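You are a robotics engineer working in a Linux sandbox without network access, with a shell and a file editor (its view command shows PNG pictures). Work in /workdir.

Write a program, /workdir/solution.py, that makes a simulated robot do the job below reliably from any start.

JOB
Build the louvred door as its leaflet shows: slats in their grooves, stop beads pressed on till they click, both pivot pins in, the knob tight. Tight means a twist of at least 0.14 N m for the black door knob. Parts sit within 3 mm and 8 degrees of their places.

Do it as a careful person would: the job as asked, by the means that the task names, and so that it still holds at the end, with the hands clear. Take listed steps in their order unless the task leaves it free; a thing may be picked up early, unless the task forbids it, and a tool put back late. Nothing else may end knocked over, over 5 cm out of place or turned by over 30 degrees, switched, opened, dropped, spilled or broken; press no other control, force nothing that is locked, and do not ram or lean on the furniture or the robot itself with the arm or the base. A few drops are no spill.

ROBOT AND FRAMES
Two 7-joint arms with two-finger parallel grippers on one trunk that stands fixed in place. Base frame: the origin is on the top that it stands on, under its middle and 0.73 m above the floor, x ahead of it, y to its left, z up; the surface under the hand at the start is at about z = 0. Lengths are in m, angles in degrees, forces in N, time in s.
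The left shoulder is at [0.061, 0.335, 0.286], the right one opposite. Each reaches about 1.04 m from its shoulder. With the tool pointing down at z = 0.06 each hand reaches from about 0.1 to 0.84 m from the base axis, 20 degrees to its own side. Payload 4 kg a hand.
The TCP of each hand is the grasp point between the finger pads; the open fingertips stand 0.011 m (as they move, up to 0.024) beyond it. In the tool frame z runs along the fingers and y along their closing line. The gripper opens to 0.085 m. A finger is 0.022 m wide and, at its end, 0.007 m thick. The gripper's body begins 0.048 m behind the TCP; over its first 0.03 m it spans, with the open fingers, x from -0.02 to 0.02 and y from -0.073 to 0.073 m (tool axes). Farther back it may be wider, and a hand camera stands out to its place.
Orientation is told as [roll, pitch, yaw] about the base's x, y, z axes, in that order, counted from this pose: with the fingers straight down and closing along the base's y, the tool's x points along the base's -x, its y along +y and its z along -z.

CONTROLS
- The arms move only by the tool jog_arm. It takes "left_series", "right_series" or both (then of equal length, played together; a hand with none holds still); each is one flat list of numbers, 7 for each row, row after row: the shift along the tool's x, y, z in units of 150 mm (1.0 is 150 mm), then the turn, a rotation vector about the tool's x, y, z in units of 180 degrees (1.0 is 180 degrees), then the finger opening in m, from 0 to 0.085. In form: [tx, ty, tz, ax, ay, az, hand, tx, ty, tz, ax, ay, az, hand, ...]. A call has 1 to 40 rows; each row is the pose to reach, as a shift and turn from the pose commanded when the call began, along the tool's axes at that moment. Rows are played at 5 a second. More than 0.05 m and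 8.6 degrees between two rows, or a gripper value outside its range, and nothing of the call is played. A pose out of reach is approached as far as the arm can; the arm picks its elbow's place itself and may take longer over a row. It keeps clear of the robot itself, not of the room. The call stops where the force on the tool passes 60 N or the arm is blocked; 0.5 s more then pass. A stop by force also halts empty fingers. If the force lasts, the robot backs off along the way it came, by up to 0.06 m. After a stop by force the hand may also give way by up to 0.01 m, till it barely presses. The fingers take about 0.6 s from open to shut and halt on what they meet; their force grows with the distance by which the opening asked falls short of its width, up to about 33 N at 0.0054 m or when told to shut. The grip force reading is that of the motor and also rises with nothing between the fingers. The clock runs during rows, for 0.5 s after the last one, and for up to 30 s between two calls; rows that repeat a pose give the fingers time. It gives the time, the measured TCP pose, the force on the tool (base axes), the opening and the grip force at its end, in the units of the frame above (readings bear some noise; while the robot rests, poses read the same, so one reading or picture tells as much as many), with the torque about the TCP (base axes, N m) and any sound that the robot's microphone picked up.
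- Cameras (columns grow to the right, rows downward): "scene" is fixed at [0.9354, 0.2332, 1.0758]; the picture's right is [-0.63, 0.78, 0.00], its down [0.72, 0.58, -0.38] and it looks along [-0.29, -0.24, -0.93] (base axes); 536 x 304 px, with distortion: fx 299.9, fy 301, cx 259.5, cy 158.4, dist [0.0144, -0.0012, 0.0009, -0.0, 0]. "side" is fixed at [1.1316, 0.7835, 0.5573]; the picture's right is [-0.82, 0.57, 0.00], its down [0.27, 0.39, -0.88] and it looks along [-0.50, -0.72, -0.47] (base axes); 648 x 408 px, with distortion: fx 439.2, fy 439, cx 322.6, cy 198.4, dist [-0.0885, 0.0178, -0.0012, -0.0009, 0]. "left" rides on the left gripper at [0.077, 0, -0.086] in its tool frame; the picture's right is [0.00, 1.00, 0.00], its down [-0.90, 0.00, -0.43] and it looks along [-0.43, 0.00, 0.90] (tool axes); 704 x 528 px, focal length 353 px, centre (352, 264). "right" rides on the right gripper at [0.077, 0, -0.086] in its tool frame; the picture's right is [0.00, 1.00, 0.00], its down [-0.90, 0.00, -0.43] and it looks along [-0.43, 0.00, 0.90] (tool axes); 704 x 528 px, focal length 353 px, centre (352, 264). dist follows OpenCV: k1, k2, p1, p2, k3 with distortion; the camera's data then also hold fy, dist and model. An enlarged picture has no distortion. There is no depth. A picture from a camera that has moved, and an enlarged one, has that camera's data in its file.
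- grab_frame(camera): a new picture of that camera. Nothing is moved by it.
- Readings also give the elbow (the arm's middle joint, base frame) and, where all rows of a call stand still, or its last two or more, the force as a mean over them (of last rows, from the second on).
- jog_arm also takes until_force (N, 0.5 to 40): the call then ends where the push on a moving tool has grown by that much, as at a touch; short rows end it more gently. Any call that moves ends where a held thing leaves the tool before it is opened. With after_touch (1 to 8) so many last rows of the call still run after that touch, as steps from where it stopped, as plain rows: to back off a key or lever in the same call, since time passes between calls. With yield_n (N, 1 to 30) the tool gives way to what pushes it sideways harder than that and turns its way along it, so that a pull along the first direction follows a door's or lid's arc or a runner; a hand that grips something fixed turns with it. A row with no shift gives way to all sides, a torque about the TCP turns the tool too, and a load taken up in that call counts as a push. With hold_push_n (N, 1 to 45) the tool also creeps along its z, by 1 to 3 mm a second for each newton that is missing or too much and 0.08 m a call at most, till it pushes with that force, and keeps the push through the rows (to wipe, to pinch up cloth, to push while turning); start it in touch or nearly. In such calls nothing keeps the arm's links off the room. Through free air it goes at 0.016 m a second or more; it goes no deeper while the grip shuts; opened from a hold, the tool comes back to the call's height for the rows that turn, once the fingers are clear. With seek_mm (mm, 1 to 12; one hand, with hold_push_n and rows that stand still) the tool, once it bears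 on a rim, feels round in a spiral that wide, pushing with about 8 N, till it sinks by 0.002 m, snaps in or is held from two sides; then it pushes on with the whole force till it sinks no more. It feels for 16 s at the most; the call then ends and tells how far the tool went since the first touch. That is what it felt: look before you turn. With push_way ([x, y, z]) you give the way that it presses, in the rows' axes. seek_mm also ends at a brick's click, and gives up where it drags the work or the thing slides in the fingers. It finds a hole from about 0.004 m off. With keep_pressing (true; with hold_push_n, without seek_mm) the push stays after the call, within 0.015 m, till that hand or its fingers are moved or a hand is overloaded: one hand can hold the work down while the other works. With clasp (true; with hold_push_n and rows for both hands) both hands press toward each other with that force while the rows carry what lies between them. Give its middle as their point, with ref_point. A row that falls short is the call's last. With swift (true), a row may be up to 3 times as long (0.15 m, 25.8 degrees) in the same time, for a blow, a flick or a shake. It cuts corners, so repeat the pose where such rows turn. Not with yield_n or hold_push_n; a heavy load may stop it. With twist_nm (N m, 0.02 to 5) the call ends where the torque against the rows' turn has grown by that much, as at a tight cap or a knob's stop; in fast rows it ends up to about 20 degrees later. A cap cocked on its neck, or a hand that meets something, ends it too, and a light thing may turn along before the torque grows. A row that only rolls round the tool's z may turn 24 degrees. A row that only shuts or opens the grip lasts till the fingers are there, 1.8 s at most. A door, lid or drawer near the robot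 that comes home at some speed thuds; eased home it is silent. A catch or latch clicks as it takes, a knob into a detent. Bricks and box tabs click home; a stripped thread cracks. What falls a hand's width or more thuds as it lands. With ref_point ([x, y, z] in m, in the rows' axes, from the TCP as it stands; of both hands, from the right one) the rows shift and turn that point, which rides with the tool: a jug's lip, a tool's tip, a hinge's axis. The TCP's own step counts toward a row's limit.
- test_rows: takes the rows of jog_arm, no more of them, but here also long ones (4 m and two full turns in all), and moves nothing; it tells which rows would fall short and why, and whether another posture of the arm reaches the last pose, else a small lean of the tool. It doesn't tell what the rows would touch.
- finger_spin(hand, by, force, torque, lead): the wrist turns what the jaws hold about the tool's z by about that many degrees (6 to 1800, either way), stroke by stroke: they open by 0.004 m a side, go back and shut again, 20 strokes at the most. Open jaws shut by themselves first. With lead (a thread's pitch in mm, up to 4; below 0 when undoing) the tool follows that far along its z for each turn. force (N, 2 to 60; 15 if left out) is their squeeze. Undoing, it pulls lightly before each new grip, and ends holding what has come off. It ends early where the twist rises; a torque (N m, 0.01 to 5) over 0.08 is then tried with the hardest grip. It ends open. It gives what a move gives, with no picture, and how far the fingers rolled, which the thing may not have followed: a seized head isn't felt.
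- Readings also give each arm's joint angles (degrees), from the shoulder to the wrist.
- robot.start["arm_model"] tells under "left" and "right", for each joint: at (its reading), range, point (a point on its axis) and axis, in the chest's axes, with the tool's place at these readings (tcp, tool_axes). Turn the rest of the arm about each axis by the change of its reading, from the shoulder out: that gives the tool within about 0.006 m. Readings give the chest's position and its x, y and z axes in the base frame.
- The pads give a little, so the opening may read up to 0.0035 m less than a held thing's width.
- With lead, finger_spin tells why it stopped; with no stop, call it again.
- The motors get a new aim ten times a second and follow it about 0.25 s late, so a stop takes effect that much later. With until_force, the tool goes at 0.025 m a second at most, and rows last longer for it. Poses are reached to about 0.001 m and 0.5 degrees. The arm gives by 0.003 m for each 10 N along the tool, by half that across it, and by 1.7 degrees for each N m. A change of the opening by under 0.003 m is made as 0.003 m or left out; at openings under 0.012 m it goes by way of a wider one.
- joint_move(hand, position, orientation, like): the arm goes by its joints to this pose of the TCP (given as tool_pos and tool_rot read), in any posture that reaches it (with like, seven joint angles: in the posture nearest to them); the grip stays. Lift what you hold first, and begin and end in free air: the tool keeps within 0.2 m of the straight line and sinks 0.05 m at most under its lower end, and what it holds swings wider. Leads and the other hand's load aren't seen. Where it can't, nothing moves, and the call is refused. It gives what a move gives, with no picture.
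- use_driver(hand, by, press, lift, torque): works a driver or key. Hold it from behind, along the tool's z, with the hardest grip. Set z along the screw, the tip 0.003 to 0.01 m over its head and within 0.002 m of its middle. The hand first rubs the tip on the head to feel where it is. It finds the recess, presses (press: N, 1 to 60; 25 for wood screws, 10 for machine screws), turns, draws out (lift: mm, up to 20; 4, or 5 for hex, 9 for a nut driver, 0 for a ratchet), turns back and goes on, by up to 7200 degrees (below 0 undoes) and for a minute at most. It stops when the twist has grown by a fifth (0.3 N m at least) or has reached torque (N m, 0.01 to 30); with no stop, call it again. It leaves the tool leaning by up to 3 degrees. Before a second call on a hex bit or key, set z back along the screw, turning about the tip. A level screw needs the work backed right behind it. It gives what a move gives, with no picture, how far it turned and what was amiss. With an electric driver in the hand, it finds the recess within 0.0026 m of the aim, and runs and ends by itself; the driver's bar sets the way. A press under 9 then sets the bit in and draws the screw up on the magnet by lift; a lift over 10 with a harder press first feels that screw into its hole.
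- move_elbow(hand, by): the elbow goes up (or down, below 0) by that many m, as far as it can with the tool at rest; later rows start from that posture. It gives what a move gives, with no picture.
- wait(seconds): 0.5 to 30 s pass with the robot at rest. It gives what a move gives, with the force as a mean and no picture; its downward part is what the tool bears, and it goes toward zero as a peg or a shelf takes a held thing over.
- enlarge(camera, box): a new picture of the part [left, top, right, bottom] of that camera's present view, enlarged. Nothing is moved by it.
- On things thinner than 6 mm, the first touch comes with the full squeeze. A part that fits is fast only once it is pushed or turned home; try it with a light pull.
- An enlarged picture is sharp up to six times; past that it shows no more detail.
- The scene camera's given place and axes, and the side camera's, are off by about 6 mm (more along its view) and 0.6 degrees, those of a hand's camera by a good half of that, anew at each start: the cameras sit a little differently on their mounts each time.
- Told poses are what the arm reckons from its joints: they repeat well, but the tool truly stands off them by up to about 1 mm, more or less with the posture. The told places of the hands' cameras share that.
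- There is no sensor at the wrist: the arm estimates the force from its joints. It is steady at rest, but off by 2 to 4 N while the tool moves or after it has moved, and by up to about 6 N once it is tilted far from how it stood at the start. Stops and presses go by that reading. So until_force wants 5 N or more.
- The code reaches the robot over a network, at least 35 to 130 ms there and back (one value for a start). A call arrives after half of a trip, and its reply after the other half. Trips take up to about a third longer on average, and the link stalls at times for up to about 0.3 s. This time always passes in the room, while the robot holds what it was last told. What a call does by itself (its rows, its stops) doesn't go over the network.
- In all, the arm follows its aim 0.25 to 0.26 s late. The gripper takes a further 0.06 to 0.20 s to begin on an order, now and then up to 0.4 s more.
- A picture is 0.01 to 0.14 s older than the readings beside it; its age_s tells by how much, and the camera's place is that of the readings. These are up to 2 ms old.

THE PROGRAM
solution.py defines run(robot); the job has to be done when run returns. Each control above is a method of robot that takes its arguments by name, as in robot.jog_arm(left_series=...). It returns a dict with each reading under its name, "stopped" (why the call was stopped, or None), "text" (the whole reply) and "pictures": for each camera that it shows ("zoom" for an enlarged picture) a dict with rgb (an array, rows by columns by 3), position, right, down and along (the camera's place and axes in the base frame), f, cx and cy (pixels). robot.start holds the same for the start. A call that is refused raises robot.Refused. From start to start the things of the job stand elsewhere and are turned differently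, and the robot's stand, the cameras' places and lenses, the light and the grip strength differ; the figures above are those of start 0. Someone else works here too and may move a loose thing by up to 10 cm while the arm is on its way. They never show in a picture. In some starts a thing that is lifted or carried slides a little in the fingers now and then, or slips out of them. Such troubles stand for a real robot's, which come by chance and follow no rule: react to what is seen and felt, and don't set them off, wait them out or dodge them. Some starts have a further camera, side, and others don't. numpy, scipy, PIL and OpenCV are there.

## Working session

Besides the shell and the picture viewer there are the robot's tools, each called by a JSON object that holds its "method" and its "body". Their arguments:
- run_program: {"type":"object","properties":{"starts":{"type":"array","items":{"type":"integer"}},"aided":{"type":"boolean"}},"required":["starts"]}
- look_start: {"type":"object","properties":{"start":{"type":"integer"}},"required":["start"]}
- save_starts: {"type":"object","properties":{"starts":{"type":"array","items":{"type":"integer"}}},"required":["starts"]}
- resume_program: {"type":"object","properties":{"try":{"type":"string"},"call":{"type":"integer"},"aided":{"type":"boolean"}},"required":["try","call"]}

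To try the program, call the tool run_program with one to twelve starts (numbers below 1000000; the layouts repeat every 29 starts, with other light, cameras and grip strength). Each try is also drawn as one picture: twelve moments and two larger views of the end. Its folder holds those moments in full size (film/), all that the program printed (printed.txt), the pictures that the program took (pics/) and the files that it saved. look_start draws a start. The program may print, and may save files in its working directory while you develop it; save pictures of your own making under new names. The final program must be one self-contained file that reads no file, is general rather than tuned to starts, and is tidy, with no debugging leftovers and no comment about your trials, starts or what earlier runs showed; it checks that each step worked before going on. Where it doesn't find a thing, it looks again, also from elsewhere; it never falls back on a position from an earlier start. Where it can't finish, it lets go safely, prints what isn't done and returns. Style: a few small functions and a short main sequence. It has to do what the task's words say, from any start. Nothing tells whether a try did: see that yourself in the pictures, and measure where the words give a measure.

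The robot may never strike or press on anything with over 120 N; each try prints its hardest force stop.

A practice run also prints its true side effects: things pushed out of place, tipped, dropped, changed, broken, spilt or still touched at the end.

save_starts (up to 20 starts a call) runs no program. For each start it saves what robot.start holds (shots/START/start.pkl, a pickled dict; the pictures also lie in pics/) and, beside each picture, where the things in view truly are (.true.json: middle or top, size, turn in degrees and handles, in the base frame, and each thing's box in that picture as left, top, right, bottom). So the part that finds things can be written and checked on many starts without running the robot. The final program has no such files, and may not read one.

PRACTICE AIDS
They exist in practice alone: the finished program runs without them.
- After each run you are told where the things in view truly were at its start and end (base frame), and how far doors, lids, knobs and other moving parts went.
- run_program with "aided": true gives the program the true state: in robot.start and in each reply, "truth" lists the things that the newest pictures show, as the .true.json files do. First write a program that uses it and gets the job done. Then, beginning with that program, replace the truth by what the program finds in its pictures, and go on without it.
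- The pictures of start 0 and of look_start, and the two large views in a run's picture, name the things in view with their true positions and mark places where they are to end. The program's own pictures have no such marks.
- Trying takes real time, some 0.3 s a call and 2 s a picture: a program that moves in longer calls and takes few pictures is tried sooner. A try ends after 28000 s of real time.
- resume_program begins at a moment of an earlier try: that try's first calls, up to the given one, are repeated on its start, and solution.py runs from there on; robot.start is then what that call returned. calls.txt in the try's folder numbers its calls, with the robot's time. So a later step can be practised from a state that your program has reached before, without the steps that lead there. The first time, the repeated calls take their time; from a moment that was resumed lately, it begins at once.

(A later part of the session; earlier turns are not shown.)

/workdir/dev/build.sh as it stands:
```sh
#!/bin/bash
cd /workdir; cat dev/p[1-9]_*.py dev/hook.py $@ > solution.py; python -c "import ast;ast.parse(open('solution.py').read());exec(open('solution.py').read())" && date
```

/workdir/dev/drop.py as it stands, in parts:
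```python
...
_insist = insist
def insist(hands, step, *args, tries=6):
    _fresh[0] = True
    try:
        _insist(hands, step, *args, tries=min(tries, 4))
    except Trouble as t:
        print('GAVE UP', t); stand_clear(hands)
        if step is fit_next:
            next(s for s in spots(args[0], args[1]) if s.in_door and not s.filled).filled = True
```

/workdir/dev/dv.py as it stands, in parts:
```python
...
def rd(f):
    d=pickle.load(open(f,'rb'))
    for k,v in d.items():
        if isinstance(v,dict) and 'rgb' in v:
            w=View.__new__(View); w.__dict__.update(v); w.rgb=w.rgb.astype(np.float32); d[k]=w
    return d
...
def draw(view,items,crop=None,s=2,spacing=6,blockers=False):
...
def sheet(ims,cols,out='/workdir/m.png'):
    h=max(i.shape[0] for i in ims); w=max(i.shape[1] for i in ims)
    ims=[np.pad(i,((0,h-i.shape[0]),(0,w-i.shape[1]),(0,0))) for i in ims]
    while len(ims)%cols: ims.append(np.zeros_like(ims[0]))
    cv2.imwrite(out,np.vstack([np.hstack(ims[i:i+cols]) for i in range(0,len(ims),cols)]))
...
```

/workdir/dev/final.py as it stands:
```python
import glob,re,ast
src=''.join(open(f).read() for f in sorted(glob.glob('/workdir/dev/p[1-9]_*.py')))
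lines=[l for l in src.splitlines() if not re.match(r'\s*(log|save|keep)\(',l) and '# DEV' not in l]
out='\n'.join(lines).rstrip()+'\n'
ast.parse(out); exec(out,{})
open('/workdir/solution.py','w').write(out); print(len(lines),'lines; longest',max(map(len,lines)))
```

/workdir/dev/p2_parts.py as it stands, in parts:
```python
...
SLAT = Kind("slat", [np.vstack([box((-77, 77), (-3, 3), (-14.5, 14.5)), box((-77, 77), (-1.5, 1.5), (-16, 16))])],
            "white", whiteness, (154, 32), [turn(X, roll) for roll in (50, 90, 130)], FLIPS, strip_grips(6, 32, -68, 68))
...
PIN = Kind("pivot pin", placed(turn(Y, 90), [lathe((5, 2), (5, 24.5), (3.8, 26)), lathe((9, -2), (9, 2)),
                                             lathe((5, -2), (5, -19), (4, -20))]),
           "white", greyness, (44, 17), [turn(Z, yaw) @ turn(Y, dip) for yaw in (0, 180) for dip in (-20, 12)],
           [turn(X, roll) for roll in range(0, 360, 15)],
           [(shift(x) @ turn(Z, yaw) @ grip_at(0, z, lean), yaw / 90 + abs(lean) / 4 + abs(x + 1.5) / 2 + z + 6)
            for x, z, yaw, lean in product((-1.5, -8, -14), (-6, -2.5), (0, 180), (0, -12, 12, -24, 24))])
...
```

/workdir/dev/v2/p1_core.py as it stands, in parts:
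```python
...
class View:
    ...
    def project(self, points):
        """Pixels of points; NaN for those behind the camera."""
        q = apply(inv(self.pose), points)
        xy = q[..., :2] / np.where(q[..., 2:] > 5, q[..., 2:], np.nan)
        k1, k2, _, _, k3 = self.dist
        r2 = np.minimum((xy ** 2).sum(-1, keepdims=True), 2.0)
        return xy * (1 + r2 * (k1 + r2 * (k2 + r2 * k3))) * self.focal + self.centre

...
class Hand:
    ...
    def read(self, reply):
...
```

```bash
cd /workdir; cut -c1-150 runs/042_start159/log.txt | grep -v "^swing\|^door\|^elbow\|^park\|^ends\|^in \|^home"
```

```text
== fit_next ['right', 'slat', '', ''] 673.9
search slat 0 230 [ -51.22 -234.47   21.82   65.51   -1.5    -1.2 ] 0.83
push [  41.82 -237.26   23.82 -179.98    2.71    0.  ] [   0.83 -236.03   23.82 -179.98    2.71    0.  ]
a slat had to be pushed into the open; trying again
== fit_next ['right', 'slat', '', ''] 719.8
search slat 0 230 [ -80.63 -232.63   21.33   65.24   -2.8    -4.49] 0.85
pick slat [ 0.54  0.46 -0.16  0.05  0.1 ] 0.87
grip 32.0 [-0.27  0.06 -0.16 -0.38 -0.05  0.48]
taken 6.0 [-2.6  2.5  0.4]
regrip [-1.05  0.04 -1.63 -2.02 -0.18  0.06]
pick slat [ 0.03  0.46 -0.02 -0.11 -0.08] 0.9
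grip 6.0 [ 0.34  0.43 -0.01 -0.11  0.03  0.15]
```

```bash
cd /workdir; python dev/final.py; cp solution.py dev/final_v3.py; sed -i 's/def insist(hands, step, \*args, tries=6)/def insist(hands, step, *args, tries=8)/; s/tries=min(tries, 4)/tries=min(tries, 6)/; s/'"'"'slat'"'"': 0.5/'"'"'slat'"'"': 0.6/; s/'"'"'stop bead'"'"': 1.0/'"'"'stop bead'"'"': 0.6/' dev/drop.py; dev/build.sh dev/drop.py
```

```text
1349 lines; longest 125
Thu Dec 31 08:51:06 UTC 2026
```

{"method": "run_program", "body": {"starts": [7,8,10,13]}}

```text
start 7: the program ran to its end; ended at 2677 s after 1386 calls; force stops 0; side effects: none; picture: runs/043_start7/film.png
truly, at the start (base frame, m): white louvre slat middle [0.505, -0.146, 0.028], turned -180.0 degrees; white louvre slat middle [0.505, -0.176, 0.028], turned -180.0 degrees; white louvre slat middle [0.505, -0.206, 0.028], turned -180.0 degrees; white louvre slat middle [0.505, -0.236, 0.028], turned -180.0 degrees; white louvre slat middle [0.505, -0.266, 0.028], turned -180.0 degrees; white louvre slat middle [0.505, -0.296, 0.028], turned -180.0 degrees; white louvre slat middle [0.505, 0.366, 0.028], turned -180.0 degrees; white louvre slat middle [0.505, 0.396, 0.028], turned -180.0 degrees; white louvre slat middle [0.505, 0.426, 0.028], turned -180.0 degrees; white louvre slat middle [0.505, 0.456, 0.028], turned -180.0 degrees; white louvre slat middle [0.505, 0.486, 0.028], turned -180.0 degrees; white louvre slat middle [0.505, 0.516, 0.028], turned -180.0 degrees; pivot pin middle [0.641, -0.224, 0.029], turned 0.0 degrees; pivot pin middle [0.641, 0.444, 0.029], turned 180.0 degrees; green stop bead middle [0.715, -0.21, 0.025], turned 90.0 degrees; green stop bead middle [0.715, -0.015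, 0.025], turned 90.0 degrees
truly, at the end (base frame, m): white louvre slat middle [0.535, -0.047, 0.043], turned 90.0 degrees; white louvre slat middle [0.536, -0.023, 0.043], turned 90.0 degrees; white louvre slat middle [0.535, 0.001, 0.043], turned 90.0 degrees; white louvre slat middle [0.535, 0.049, 0.043], turned 90.0 degrees; white louvre slat middle [0.535, 0.025, 0.043], turned 90.0 degrees; white louvre slat middle [0.535, 0.073, 0.043], turned 90.0 degrees; white louvre slat middle [0.535, 0.241, 0.043], turned -90.0 degrees; white louvre slat middle [0.535, 0.145, 0.043], turned 90.0 degrees; white louvre slat middle [0.535, 0.169, 0.043], turned 90.0 degrees; white louvre slat middle [0.534, 0.193, 0.043], turned -90.0 degrees; white louvre slat middle [0.398, -0.009, 0.003], turned 180.0 degrees; white louvre slat middle [0.534, 0.217, 0.043], turned 90.0 degrees; pivot pin middle [0.627, -0.098, 0.043], turned -179.0 degrees; pivot pin middle [0.625, 0.318, 0.043], turned 179.0 degrees; green stop bead middle [0.619, 0.014, 0.066], turned 90.0 degrees; green stop bead middle [0.453, 0.013, 0.066], turned 90.0 degrees
GAVE UP a slat is not where it was
GAVE UP the fingers met something beside a pivot pin
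The door is built.

start 8: the program ran to its end; ended at 1602 s after 901 calls; force stops 0; side effects: none; picture: runs/043_start8/film.png
truly, at the start (base frame, m): white louvre slat middle [0.555, -0.246, 0.028], turned 180.0 degrees; white louvre slat middle [0.555, -0.276, 0.028], turned 180.0 degrees; white louvre slat middle [0.555, -0.306, 0.028], turned 180.0 degrees; white louvre slat middle [0.555, -0.336, 0.028], turned 180.0 degrees; white louvre slat middle [0.555, -0.366, 0.028], turned 180.0 degrees; white louvre slat middle [0.555, -0.396, 0.028], turned 180.0 degrees; white louvre slat middle [0.555, 0.266, 0.028], turned 180.0 degrees; white louvre slat middle [0.555, 0.296, 0.028], turned 180.0 degrees; white louvre slat middle [0.555, 0.326, 0.028], turned 180.0 degrees; white louvre slat middle [0.555, 0.356, 0.028], turned 180.0 degrees; white louvre slat middle [0.555, 0.386, 0.028], turned 180.0 degrees; white louvre slat middle [0.555, 0.416, 0.028], turned 180.0 degrees; pivot pin middle [0.691, -0.324, 0.029], turned 0.0 degrees; pivot pin middle [0.691, 0.344, 0.029], turned 180.0 degrees; green stop bead middle [0.765, -0.31, 0.025], turned 90.0 degrees; green stop bead middle [0.765, -0.115, 0.025], turned 90.0 degrees
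truly, at the end (base frame, m): white louvre slat middle [0.586, -0.146, 0.043], turned 90.0 degrees; white louvre slat middle [0.586, -0.122, 0.043], turned 90.0 degrees; white louvre slat middle [0.586, -0.098, 0.043], turned 90.0 degrees; white louvre slat middle [0.585, -0.074, 0.043], turned 90.0 degrees; white louvre slat middle [0.586, -0.05, 0.043], turned 90.0 degrees; white louvre slat middle [0.586, -0.026, 0.043], turned 90.0 degrees; white louvre slat middle [0.586, 0.046, 0.043], turned 90.0 degrees; white louvre slat middle [0.586, 0.07, 0.043], turned 90.0 degrees; white louvre slat middle [0.586, 0.094, 0.043], turned 90.0 degrees; white louvre slat middle [0.586, 0.118, 0.043], turned 90.0 degrees; white louvre slat middle [0.586, 0.142, 0.043], turned 90.0 degrees; white louvre slat middle [0.586, 0.166, 0.043], turned 90.0 degrees; pivot pin middle [0.676, -0.197, 0.043], turned -4.0 degrees; pivot pin middle [0.677, 0.218, 0.043], turned -5.0 degrees; green stop bead middle [0.502, -0.085, 0.066], turned 90.0 degrees; green stop bead middle [0.784, -0.112, 0.024], turned 95.0 degrees
GAVE UP a stop bead is lost or cannot be gripped
GAVE UP the knob cannot be gripped
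The door is built.

start 10: the program ran to its end; ended at 3790 s after 1807 calls; force stops 0; side effects: none; picture: runs/043_start10/film.png
truly, at the start (base frame, m): white louvre slat middle [0.555, -0.346, 0.028], turned -180.0 degrees; white louvre slat middle [0.555, -0.376, 0.028], turned -180.0 degrees; white louvre slat middle [0.555, -0.406, 0.028], turned -180.0 degrees; white louvre slat middle [0.555, -0.436, 0.028], turned -180.0 degrees; white louvre slat middle [0.555, -0.466, 0.028], turned -180.0 degrees; white louvre slat middle [0.555, -0.496, 0.028], turned -180.0 degrees; white louvre slat middle [0.555, 0.166, 0.028], turned -180.0 degrees; white louvre slat middle [0.555, 0.196, 0.028], turned -180.0 degrees; white louvre slat middle [0.555, 0.226, 0.028], turned -180.0 degrees; white louvre slat middle [0.555, 0.256, 0.028], turned -180.0 degrees; white louvre slat middle [0.555, 0.286, 0.028], turned -180.0 degrees; white louvre slat middle [0.555, 0.316, 0.028], turned -180.0 degrees; pivot pin middle [0.691, -0.424, 0.029], turned 0.0 degrees; pivot pin middle [0.691, 0.244, 0.029], turned 180.0 degrees; green stop bead middle [0.765, -0.41, 0.025], turned 90.0 degrees; green stop bead middle [0.765, -0.215, 0.025], turned 90.0 degrees
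truly, at the end (base frame, m): white louvre slat middle [0.585, -0.247, 0.043], turned 90.0 degrees; white louvre slat middle [0.585, -0.223, 0.043], turned 90.0 degrees; white louvre slat middle [0.585, -0.199, 0.043], turned 90.0 degrees; white louvre slat middle [0.585, -0.151, 0.043], turned 90.0 degrees; white louvre slat middle [0.585, -0.175, 0.043], turned 90.0 degrees; white louvre slat middle [0.584, -0.127, 0.043], turned 90.0 degrees; white louvre slat middle [0.584, -0.055, 0.043], turned 90.0 degrees; white louvre slat middle [0.585, -0.031, 0.043], turned 90.0 degrees; white louvre slat middle [0.585, -0.007, 0.043], turned 90.0 degrees; white louvre slat middle [0.585, 0.017, 0.043], turned 90.0 degrees; white louvre slat middle [0.585, 0.041, 0.043], turned 90.0 degrees; white louvre slat middle [0.537, 0.195, 0.025], turned -90.0 degrees; pivot pin middle [0.689, -0.424, 0.021], turned 5.0 degrees; pivot pin middle [0.674, 0.126, 0.042], turned -178.0 degrees; green stop bead middle [0.667, -0.187, 0.066], turned 90.0 degrees; green stop bead middle [0.502, -0.187, 0.066], turned 90.0 degrees
GAVE UP a part was lost between the hands
GAVE UP a stop bead is lost or cannot be gripped
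GAVE UP a pivot pin is lost or cannot be gripped
GAVE UP a pivot pin is lost or cannot be gripped
GAVE UP a pivot pin is lost or cannot be gripped
GAVE UP a pivot pin is not in its hole
GAVE UP a pivot pin is lost or cannot be gripped
GAVE UP a pivot pin is lost or cannot be gripped
GAVE UP a pivot pin is lost or cannot be gripped
GAVE UP a pivot pin is not in its hole
The door is built.

start 13: the program ran to its end; ended at 6291 s after 3046 calls; force stops 0; side effects: none; picture: runs/043_start13/film.png
truly, at the start (base frame, m): white louvre slat middle [0.505, -0.296, 0.028], turned 180.0 degrees; white louvre slat middle [0.505, -0.326, 0.028], turned 180.0 degrees; white louvre slat middle [0.505, -0.356, 0.028], turned 180.0 degrees; white louvre slat middle [0.505, -0.386, 0.028], turned 180.0 degrees; white louvre slat middle [0.505, -0.416, 0.028], turned 180.0 degrees; white louvre slat middle [0.505, -0.446, 0.028], turned 180.0 degrees; white louvre slat middle [0.505, 0.216, 0.028], turned 180.0 degrees; white louvre slat middle [0.505, 0.246, 0.028], turned 180.0 degrees; white louvre slat middle [0.505, 0.276, 0.028], turned 180.0 degrees; white louvre slat middle [0.505, 0.306, 0.028], turned 180.0 degrees; white louvre slat middle [0.505, 0.336, 0.028], turned 180.0 degrees; white louvre slat middle [0.505, 0.366, 0.028], turned 180.0 degrees; pivot pin middle [0.641, -0.374, 0.029], turned 0.0 degrees; pivot pin middle [0.641, 0.294, 0.029], turned 180.0 degrees; green stop bead middle [0.715, -0.36, 0.025], turned 90.0 degrees; green stop bead middle [0.715, -0.165, 0.025], turned 90.0 degrees
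truly, at the end (base frame, m): white louvre slat middle [0.536, -0.172, 0.043], turned -90.0 degrees; white louvre slat middle [0.536, -0.196, 0.043], turned 90.0 degrees; white louvre slat middle [0.536, -0.148, 0.043], turned -90.0 degrees; white louvre slat middle [0.536, -0.124, 0.043], turned 90.0 degrees; white louvre slat middle [0.536, -0.1, 0.043], turned 90.0 degrees; white louvre slat middle [0.537, -0.076, 0.043], turned 90.0 degrees; white louvre slat middle [0.537, -0.004, 0.043], turned 90.0 degrees; white louvre slat middle [0.537, 0.02, 0.043], turned 90.0 degrees; white louvre slat middle [0.537, 0.044, 0.043], turned 90.0 degrees; white louvre slat middle [0.536, 0.068, 0.043], turned 90.0 degrees; white louvre slat middle [0.536, 0.092, 0.043], turned 90.0 degrees; white louvre slat middle [0.536, 0.116, 0.043], turned 90.0 degrees; pivot pin middle [0.627, -0.247, 0.043], turned -176.0 degrees; pivot pin middle [0.627, 0.168, 0.043], turned -180.0 degrees; green stop bead middle [0.619, -0.136, 0.066], turned 90.0 degrees; green stop bead middle [0.453, -0.135, 0.066], turned 90.0 degrees
GAVE UP a pivot pin is lost or cannot be gripped
GAVE UP a pivot pin is lost or cannot be gripped
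GAVE UP a pivot pin is lost or cannot be gripped
GAVE UP a pivot pin is not in its hole
GAVE UP a pivot pin is lost or cannot be gripped
The door is built.
```

```bash
cd /workdir; for r in runs/043_start*; do echo "# $r drops $(grep -c DROPPED $r/log.txt)"; grep "GAVE UP\|Not fin\|trying again\|^push" $r/log.txt | grep -v "^dropped" | cut -c1-90 | uniq -c; done
```

```text
# runs/043_start10 drops 14
      2 the fingers missed a slat; trying again
      1 push [  62.29  443.92    4.18 -180.      0.52    0.  ] [  21.29  444.16    4.18 -180.     
      1 a slat had to be pushed into the open; trying again
      1 push [  31.59  444.63    3.69 -180.      0.89    0.  ] [  -9.41  445.04    3.7  -180.     
      1 a slat had to be pushed into the open; trying again
      1 GAVE UP a part was lost between the hands
      5 a stop bead is lost or cannot be gripped; trying again
      1 GAVE UP a stop bead is lost or cannot be gripped
      1 push [ 145.29 -380.59   19.87 -156.69   88.59    0.  ] [ 124.15 -345.46   19.87 -156.69   
      1 a pivot pin had to be pushed into the open; trying again
      1 the fingers missed a pivot pin; trying again
      1 push [ 151.16 -378.75   18.97 -170.48  -57.76    0.  ] [ 126.24 -346.2    18.97 -170.48  -
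      1 a pivot pin had to be pushed into the open; trying again
      1 push [ 144.46 -368.94   19.49 -162.79   76.8     0.  ] [ 118.38 -337.29   19.49 -162.79   
      1 a pivot pin had to be pushed into the open; trying again
      1 GAVE UP a pivot pin is lost or cannot be gripped
      1 a pivot pin is not in its hole; trying again
      3 a pivot pin is lost or cannot be gripped; trying again
      1 the fingers missed a pivot pin; trying again
      1 a pivot pin is lost or cannot be gripped; trying again
      1 GAVE UP a pivot pin is lost or cannot be gripped
      1 a pivot pin is not in its hole; trying again
      5 a pivot pin is lost or cannot be gripped; trying again
      1 GAVE UP a pivot pin is lost or cannot be gripped
      1 GAVE UP a pivot pin is not in its hole
      1 the fingers missed a pivot pin; trying again
      4 a pivot pin is lost or cannot be gripped; trying again
      1 GAVE UP a pivot pin is lost or cannot be gripped
      1 a pivot pin is not in its hole; trying again
      5 a pivot pin is lost or cannot be gripped; trying again
      1 GAVE UP a pivot pin is lost or cannot be gripped
      1 a pivot pin is not in its hole; trying again
      5 a pivot pin is lost or cannot be gripped; trying again
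      1 GAVE UP a pivot pin is lost or cannot be gripped
      1 GAVE UP a pivot pin is not in its hole
# runs/043_start13 drops 14
      2 a slat slid in the fingers; trying again
      1 the left hand was stopped: stopped in row 7 (left hand): the held thing left the tool; the
      2 a slat slid in the fingers; trying again
      1 the left hand was stopped: stopped in row 4 (left hand): the held thing left the tool; the
      3 a slat slid in the fingers; trying again
      1 the left hand was stopped: stopped in row 16 (left hand): the arm was blocked; the command
      1 the left hand fell short of its goal; trying again
      1 a pivot pin is not in its hole; trying again
      3 a pivot pin is lost or cannot be gripped; trying again
      1 GAVE UP a pivot pin is lost or cannot be gripped
      1 a pivot pin is not in its hole; trying again
      5 a pivot pin is lost or cannot be gripped; trying again
      1 GAVE UP a pivot pin is lost or cannot be gripped
      1 a pivot pin is not in its hole; trying again
      5 a pivot pin is lost or cannot be gripped; trying again
      1 GAVE UP a pivot pin is lost or cannot be gripped
      1 GAVE UP a pivot pin is not in its hole
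      1 the knob had to be laid down for a better grip; trying again
      5 a pivot pin is lost or cannot be gripped; trying again
      1 GAVE UP a pivot pin is lost or cannot be gripped
      1 a pivot pin is not in its hole; trying again
      4 a pivot pin is lost or cannot be gripped; trying again
      1 pushed [array([-12.77,   0.37,  -5.8 ]), array([-12.57,   0.05,  -5.7 ])] [array([-0.2,  0
# runs/043_start7 drops 13
      1 a slat is not where it was; trying again
      1 push [ 63.71 231.62  25.28 180.    -1.14   0.  ] [ 22.71 232.14  25.28 180.    -1.14   0. 
      1 a slat had to be pushed into the open; trying again
      5 a slat is not where it was; trying again
      1 GAVE UP a slat is not where it was
      4 the fingers met something beside a pivot pin; trying again
      1 GAVE UP the fingers met something beside a pivot pin
      1 a pivot pin is not in its hole; trying again
      1 the fingers met something beside a pivot pin; trying again
      1 pushed [array([-12.93,  -0.31,  -6.3 ]), array([-12.62,   0.46,  -5.3 ])] [array([ 2.5, -0
# runs/043_start8 drops 10
      5 a stop bead is lost or cannot be gripped; trying again
      1 GAVE UP a stop bead is lost or cannot be gripped
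      1 pushed [array([-12.74,   0.2 ,  -5.9 ]), array([-12.76,   0.04,  -5.9 ])] [array([ 0.2,  0
      5 the knob cannot be gripped; trying again
      1 GAVE UP the knob cannot be gripped
```

```bash
cd /workdir; f(){ grep -v "^swing\|^door\|^elbow\|^park\|^ends\|^in \|^home\|^dropped\|^==" $1 | sed -e 's/  */ /g; s/\.\([0-9]\)[0-9] /.\1 /g' | cut -c1-120; }; echo "## 13"; f runs/043_start13/log.txt | sed -n '/KEEP beads/,$p' | head -32; echo "## 7"; f runs/043_start7/log.txt | sed -n '1,/GAVE UP/p' | tail -32 | head -22
```

```text
## 13
KEEP beads 1850.8
pick pivot pin [-0.5 -0.8 0.7 -0.0 -0.1 ] 0.71
grip 17.6 [ 0.1 0.2 0.2 -0.2 -0.1 0.05]
DROPPED pivot pin 51 7
search pivot pin 100 300 [ 187.7 304.0 22.1 10.1 5.4 -147.41] 0.74
pick pivot pin [ 0.5 0.6 -0.2 0.1 -0. ] 0.73
grip 9.9 [ 0.9 0.0 -0.5 -0.0 0.3 -0.09]
 ! left 1922.2 ['the left forearm leant on something, up to 50 N', 'stopped in row 16 (left hand): the arm was blocked; 
the left hand was stopped: stopped in row 16 (left hand): the arm was blocked; the commanded pose is now the measured on
 ! left 1942.3 ['the left forearm leant on something, up to 57 N', 'stopped in row 17 (left hand): the arm was blocked (
 ! left 1944.1 ['the left forearm leant on something, up to 9 N'] [-0.2 0.7 1.7] [-30.2, 79.2, -14.4, 114.4, 60.1, -99.8
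 ! left 1966.2 ['left hand out of reach, approached as far as the arm can: row 6 (row 6: joint 6, 7 at its end (1 is at 
 ! left 1967.0 ['left hand out of reach, approached as far as the arm can: row 1 (row 1: joint 6, 7 at its end (1 is at 
 ! left 1967.9 ['left hand out of reach, approached as far as the arm can: row 1 (row 1: joint 6, 7 at its end (1 is at 
the left hand fell short of its goal; trying again
search pivot pin 100 300 [ 97.6 278.6 23.7 -9.2 13.2 53.38] 0.77
pick pivot pin [0.0 0.4 0.0 0.4 0.05] 0.57
grip 17.6 [ 0.3 0.0 0.1 0.0 -0.4 -0.04]
held pivot pin [ 1.6 0.1 0.0 -0. -7.9 -0.66] 0.8 17.6
 ! left 2046.1 ["stopped in row 12 (left hand): the force on the tool changed by as much as was asked; the commanded pos
pin [-12.6 -0.3 -0.7 0. 0.1 0.18] 0.6
grey [np.float32(140.49643), np.float32(168.11356)]
pick pivot pin [-0.3 -0.1 0.0 0.6 -0.04] 0.62
grip 17.6 [ 0.1 0.0 -0.3 -0.2 -0.1 0.15]
DROPPED pivot pin 40 2
search pivot pin 100 300 [ 100.6 -334.5 30.5 -1.5 -2.5 75.27] 0.74
pick pivot pin [-0.2 0.3 0.9 1.9 -0.02] 0.68
grip 17.6 [ 0.1 1.0 -0.5 -0.1 0.2 -0.22]
held pivot pin [0.4 0.7 1. 0. 3.3 2.03] 0.7 17.6
 ! right 2135.4 ["stopped in row 9 (right hand): the force on the tool changed by as much as was asked; the commanded po
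 ! right 2140.5 ['the right tool went since the first touch: [0.0006, 0.0084, 0.0037]', 'stopped in row 3 (right hand): 
sought [-12.3 -0.6 3.8 0.1 0.1 -0.13] [ 1.5 -1.6 -0.4]
## 7
a slat had to be pushed into the open; trying again
search slat 0 230 [-65.5 230.9 24.3 45.5 2.5 4.99] 0.91
pick slat [-2.0 -4.6 -2.5 -0.4 -0.33] 0.93
grip 32.0 [ 0.8 -0.5 0.2 -0.2 -0.0 0.19]
taken 6.1 [-1.4 1.2 8. ]
regrip [ 1.6 1.4 -1.3 1.9 -0.2 -0.4 ]
pick slat [-0.6 -0.4 0.5 -0.0 0.05] 0.51
grip 6.1 [-0.3 -0.2 0.3 -0.2 -0.1 -0.26]
search slat 0 230 [-82.6 141.3 72.3 25.3 -29.6 -84.27] 0.33
search slat 0 100 [-170.5 44.5 19.4 101.1 -119.8 -33.52] 0.68
pick slat [ 2.7 3.9 0.0 0.0 -0.03] 0.38
a slat is not where it was; trying again
search slat 0 230 [-83.9 130.7 71.2 74.5 -78.2 -55.39] 0.41
search slat 0 100 [-169.6 46.6 20.8 101.3 -120.1 -32.93] 0.69
pick slat [ 2.0 3.9 0.0 0.0 -0.04] 0.38
a slat is not where it was; trying again
search slat 0 230 [-82.1 142.5 73.6 25.5 -27.8 -85.51] 0.39
search slat 0 100 [-168.6 47.0 20.4 99.9 -118.2 -35.55] 0.64
pick slat [ 1.0 1.9 0.1 -0.0 -0.08] 0.37
a slat is not where it was; trying again
search slat 0 230 [-111.2 162.0 12.4 79.3 -80.6 -57.12] 0.4
search slat 0 100 [-169.7 46.9 20.0 101.2 -119.7 -33.06] 0.67
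```

```bash
cd /workdir; f(){ grep -v "^swing\|^door\|^elbow\|^park\|^ends\|^in \|^home\|^dropped\|^==" $1 | sed -e 's/  */ /g; s/\.\([0-9]\)[0-9] /.\1 /g' | cut -c1-120; }; echo "## 7 pin"; f runs/043_start7/log.txt | sed -n '/KEEP beads/,$p' | head -12; echo "## 8";  f runs/043_start8/log.txt | grep -B3 "GAVE UP"; echo "## 10"; f runs/043_start10/log.txt | sed -n '1,/GAVE UP/p' | tail -22;  f runs/043_start10/log.txt | grep -B1 "GAVE UP a stop";  f runs/043_start10/log.txt | sed -n '/KEEP beads/,$p' | grep -A14 -m2 DROPPED | tail -16
```

```text
## 7 pin
KEEP beads 1751.5
pick pivot pin [-0.9 -1.1 0.8 -0.0 -0.03] 0.82
grip 17.7 [-0.4 -0.1 -0.1 0.1 0.3 -0.01]
DROPPED pivot pin 49 1
search pivot pin 100 300 [104.5 334.6 29.1 0.5 0.5 -90.23] 0.98
pick pivot pin [ 0.1 -0.5 1.0 0.5 -0.01] 0.8
grip 17.7 [ 0.6 -0.4 -0.3 0.3 0.1 0.11]
held pivot pin [ 0.6 0.1 0.8 -0. -0.5 -0.52] 0.8 17.7
pin [-9.7 0.0 -0.4 -0. -1.0 -0.46] 0.69
grey [np.float32(152.78763), np.float32(176.25798)]
pick pivot pin [-0.5 0.1 0.0 0.2 -0.01] 0.58
grip 17.7 [ 0.4 -0. -0.0 0.0 -0. 0.06]
## 8
a stop bead is lost or cannot be gripped; trying again
search stop bead 130 180 [ 199.4 -120.7 22.9 -16.8 18.3 -83.73] 0.94
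pegs [-0.2 0.8 -0.8 0. -0. -0.11] 0.85
GAVE UP a stop bead is lost or cannot be gripped
--
search knob 321.4 135.1 [ 322.0 134.9 12.5 68.9 42.9 -101.9 ] 0.83
the knob cannot be gripped; trying again
search knob 322.0 134.9 [321.9 134.8 12.9 71.5 35.4 -92.65] 0.8
GAVE UP the knob cannot be gripped
## 10
DROPPED slat 72 4
search slat 0 230 [-29.3 451.0 2.6 85.4 0.3 0.08] 0.96
pick slat [ 0.3 -1.7 0.5 -0.1 -0.13] 0.99
grip 0.0 [ 1.3 -1.6 -3.4 0.3 0.2 0.22]
the fingers missed a slat; trying again
 ! left 333.1 ['stopped in row 3 (left hand): the held thing left the tool; the commanded pose is now the measured one']
search slat 0 230 [-30.1 448.2 5.1 84.3 -1.2 0.26] 0.95
pick slat [0.1 0.5 0.4 0.9 0.03] 1.0
grip 0.0 [ 2.2 -1.6 -3.5 -0.2 0.1 -0.17]
the fingers missed a slat; trying again
 ! left 382.1 ['stopped in row 3 (left hand): the held thing left the tool; the commanded pose is now the measured one']
search slat 0 230 [-30.7 444.4 5.6 77.8 -0.3 -0.21] 0.93
push [ 62.2 443.9 4.1 -180. 0.5 0. ] [ 21.2 444.1 4.1 -180. 0.5 0. ]
a slat had to be pushed into the open; trying again
search slat 0 230 [-61.4 445.5 5.2 78.0 -0.5 -0.37] 0.9
push [ 31.5 444.6 3.6 -180. 0.8 0. ] [ -9.4 445.0 3.7 -180. 0.8 0. ]
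a slat had to be pushed into the open; trying again
search slat 0 230 [-75.9 444.1 5.6 84.3 -0.9 -0.28] 0.65
pick slat [-2.0 0.7 0.9 0.2 0.22] 0.91
grip 32.0 [ 0.6 2.1 3.2 -0.2 -0. -0.15]
taken 0.0 [-3.3 -1. 0.5]
GAVE UP a part was lost between the hands
pegs [ 0.2 -1.2 -1.1 0. -0. -0.03] 0.87
GAVE UP a stop bead is lost or cannot be gripped
grip 17.7 [ 0.0 0.0 0.2 0.2 -0.1 -0.22]
DROPPED pivot pin 43 6
search pivot pin 100 300 [ 123.0 -343.5 22.0 8.4 10.5 -58.94] 0.84
push [ 145.2 -380.5 19.8 -156.6 88.5 0. ] [ 124.1 -345.4 19.8 -156.6 88.5 0. ]
 ! right 1692.8 ["stopped in row 13 (right hand): the force on the tool changed by as much as was asked; the commanded p
a pivot pin had to be pushed into the open; trying again
search pivot pin 100 300 [ 121.9 -339.0 22.2 2.9 12.4 -58.73] 0.87
pick pivot pin [ 0.3 0.0 0.2 -0.4 -0.06] 0.87
grip 0.0 [ 1.8 0.0 -4.4 -0.0 0.6 0.26]
the fingers missed a pivot pin; trying again
 ! right 1748.0 ['stopped in row 3 (right hand): the held thing left the tool; the commanded pose is now the measured on
search pivot pin 100 300 [ 121.7 -346.8 21.1 2.6 12.7 -52.01] 0.83
push [ 151.1 -378.7 18.9 -170.4 -57.7 0. ] [ 126.2 -346.2 18.9 -170.4 -57.7 0. ]
 ! right 1792.9 ["stopped in row 14 (right hand): the force on the tool changed by as much as was asked; the commanded p
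a pivot pin had to be pushed into the open; trying again
search pivot pin 100 300 [ 113.8 -338.1 21.6 2.9 13.0 -49.98] 0.78
```

```bash
cd /workdir
L=runs/043_start13/log.txt; n=$(grep -n "forearm leant" $L | head -1 | cut -d: -f1); sed -n "$((n-12)),$((n))p" $L | sed 's/  */ /g; s/\[.the left forearm.*\] \[/ LEANT [/' | cut -c1-150; grep -B2 "not in its hole" $L | grep "^pin\|^grey" | sed 's/  */ /g;s/np.float32//g' | head -6; grep "^pin\|^grey" $L | tail -8 | sed 's/  */ /g;s/np.float32//g'; ls runs/043_start13/pin_* | head -4; ls runs/043_start10/pick_3*; cat > dev/t37.py <<'E'
exec(open('/workdir/dev/dv.py').read())
fs=sorted(glob.glob('runs/043_start13/pin_*.pkl'),key=lambda f:int(f.split('_')[-1][:-4]))
ims=[]
for f in fs[1:4]:
    d=rd(f); c=d['view'].project(d['home'][:3,3]); ims.append(draw(d['view'],[(PIN.shape[1:],d['found'])],crop=(c[0]-70,c[1]-60,c[0]+70,c[1]+60),s=3))
for f in sorted(glob.glob('runs/043_start10/pick_3*.pkl'))[:1]+sorted(glob.glob('runs/043_start10/pick_32*.pkl')+glob.glob('runs/043_start10/pick_37*.pkl')):
    d=rd(f)
    if d['kind']=='slat': ims.append(draw(d['view'],[(SLAT.shape,d['found'])],s=.65))
sheet(ims,3)
E
python dev/t37.py
```

```text
swing right [-13.9, 22.8, 3.9, 89.4, -1.5, 67.8, 18.0] [0.2179, -0.375, 0.673]
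park right [-14.0, 22.8, 4.0, 89.8, -1.5, 67.6, 18.1] False
== fit_next ['left', 'pivot pin', '', ''] 1874.9
swing left [-4.8, 20.8, 2.6, 92.5, -1.0, 66.7, 7.7] [0.209, 0.3481, 0.6791]
swing left [14.7, 41.2, 16.4, 64.1, -11.0, 76.0, -59.5] [0.331, 0.265, 0.6012]
swing left [11.3, 41.0, 9.3, 64.0, -6.2, 75.5, -32.7] [0.3329, 0.2811, 0.6031]
swing left [8.0, 40.9, 2.3, 63.7, -1.4, 75.4, -5.8] [0.334, 0.2972, 0.6039]
door [-0.87 -0.34 -0.4 0. 0.01 0.05] 0.78
search pivot pin 100 300 [ 187.76 304.03 22.19 10.16 5.46 -147.41] 0.74
pick pivot pin [ 0.54 0.68 -0.21 0.19 -0. ] 0.73
grip 9.9 [ 0.94 0.06 -0.57 -0.01 0.39 -0.09]
swing left [5.3, 60.8, 2.8, 32.3, -2.8, 87.3, -3.6] [0.4269, 0.3019, 0.4909]
 ! left 1922.2  LEANT [-62.9, 124.7, -73.9, 111.9, 73.5, -28.0, -1.6]
pin [-1.3 0.18 -0.22 0. -0.08 0.14] 0.4
grey [(107.02652), (163.99452)]
pin [ 0.05 0.21 0.05 -0. 0.1 0.51] 0.42
grey [(109.84678), (163.08331)]
pin [ 0.04 0.21 -0.23 0. -0.05 0.33] 0.44
grey [(105.47001), (162.86368)]
pin [-15.23 -0.34 -1.25 0. 0.14 -0.34] 0.5
grey [(140.13211), (169.83655)]
pin [-14.92 0.54 -0.2 0. -0.58 -0.3 ] 0.45
grey [(161.80403), (167.38817)]
pin [-0.6 -0.41 -0.2 0. -0.49 0.58] 0.66
grey [(146.27237), (173.01132)]
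pin [-0.69 -0.4 -0.67 0. -1.05 0.63] 0.42
grey [(158.84198), (173.28844)]
runs/043_start13/pin_2050.pkl
runs/043_start13/pin_2145.pkl
runs/043_start13/pin_2664.pkl
runs/043_start13/pin_2668.pkl
runs/043_start10/pick_326.pkl
runs/043_start10/pick_375.pkl
```

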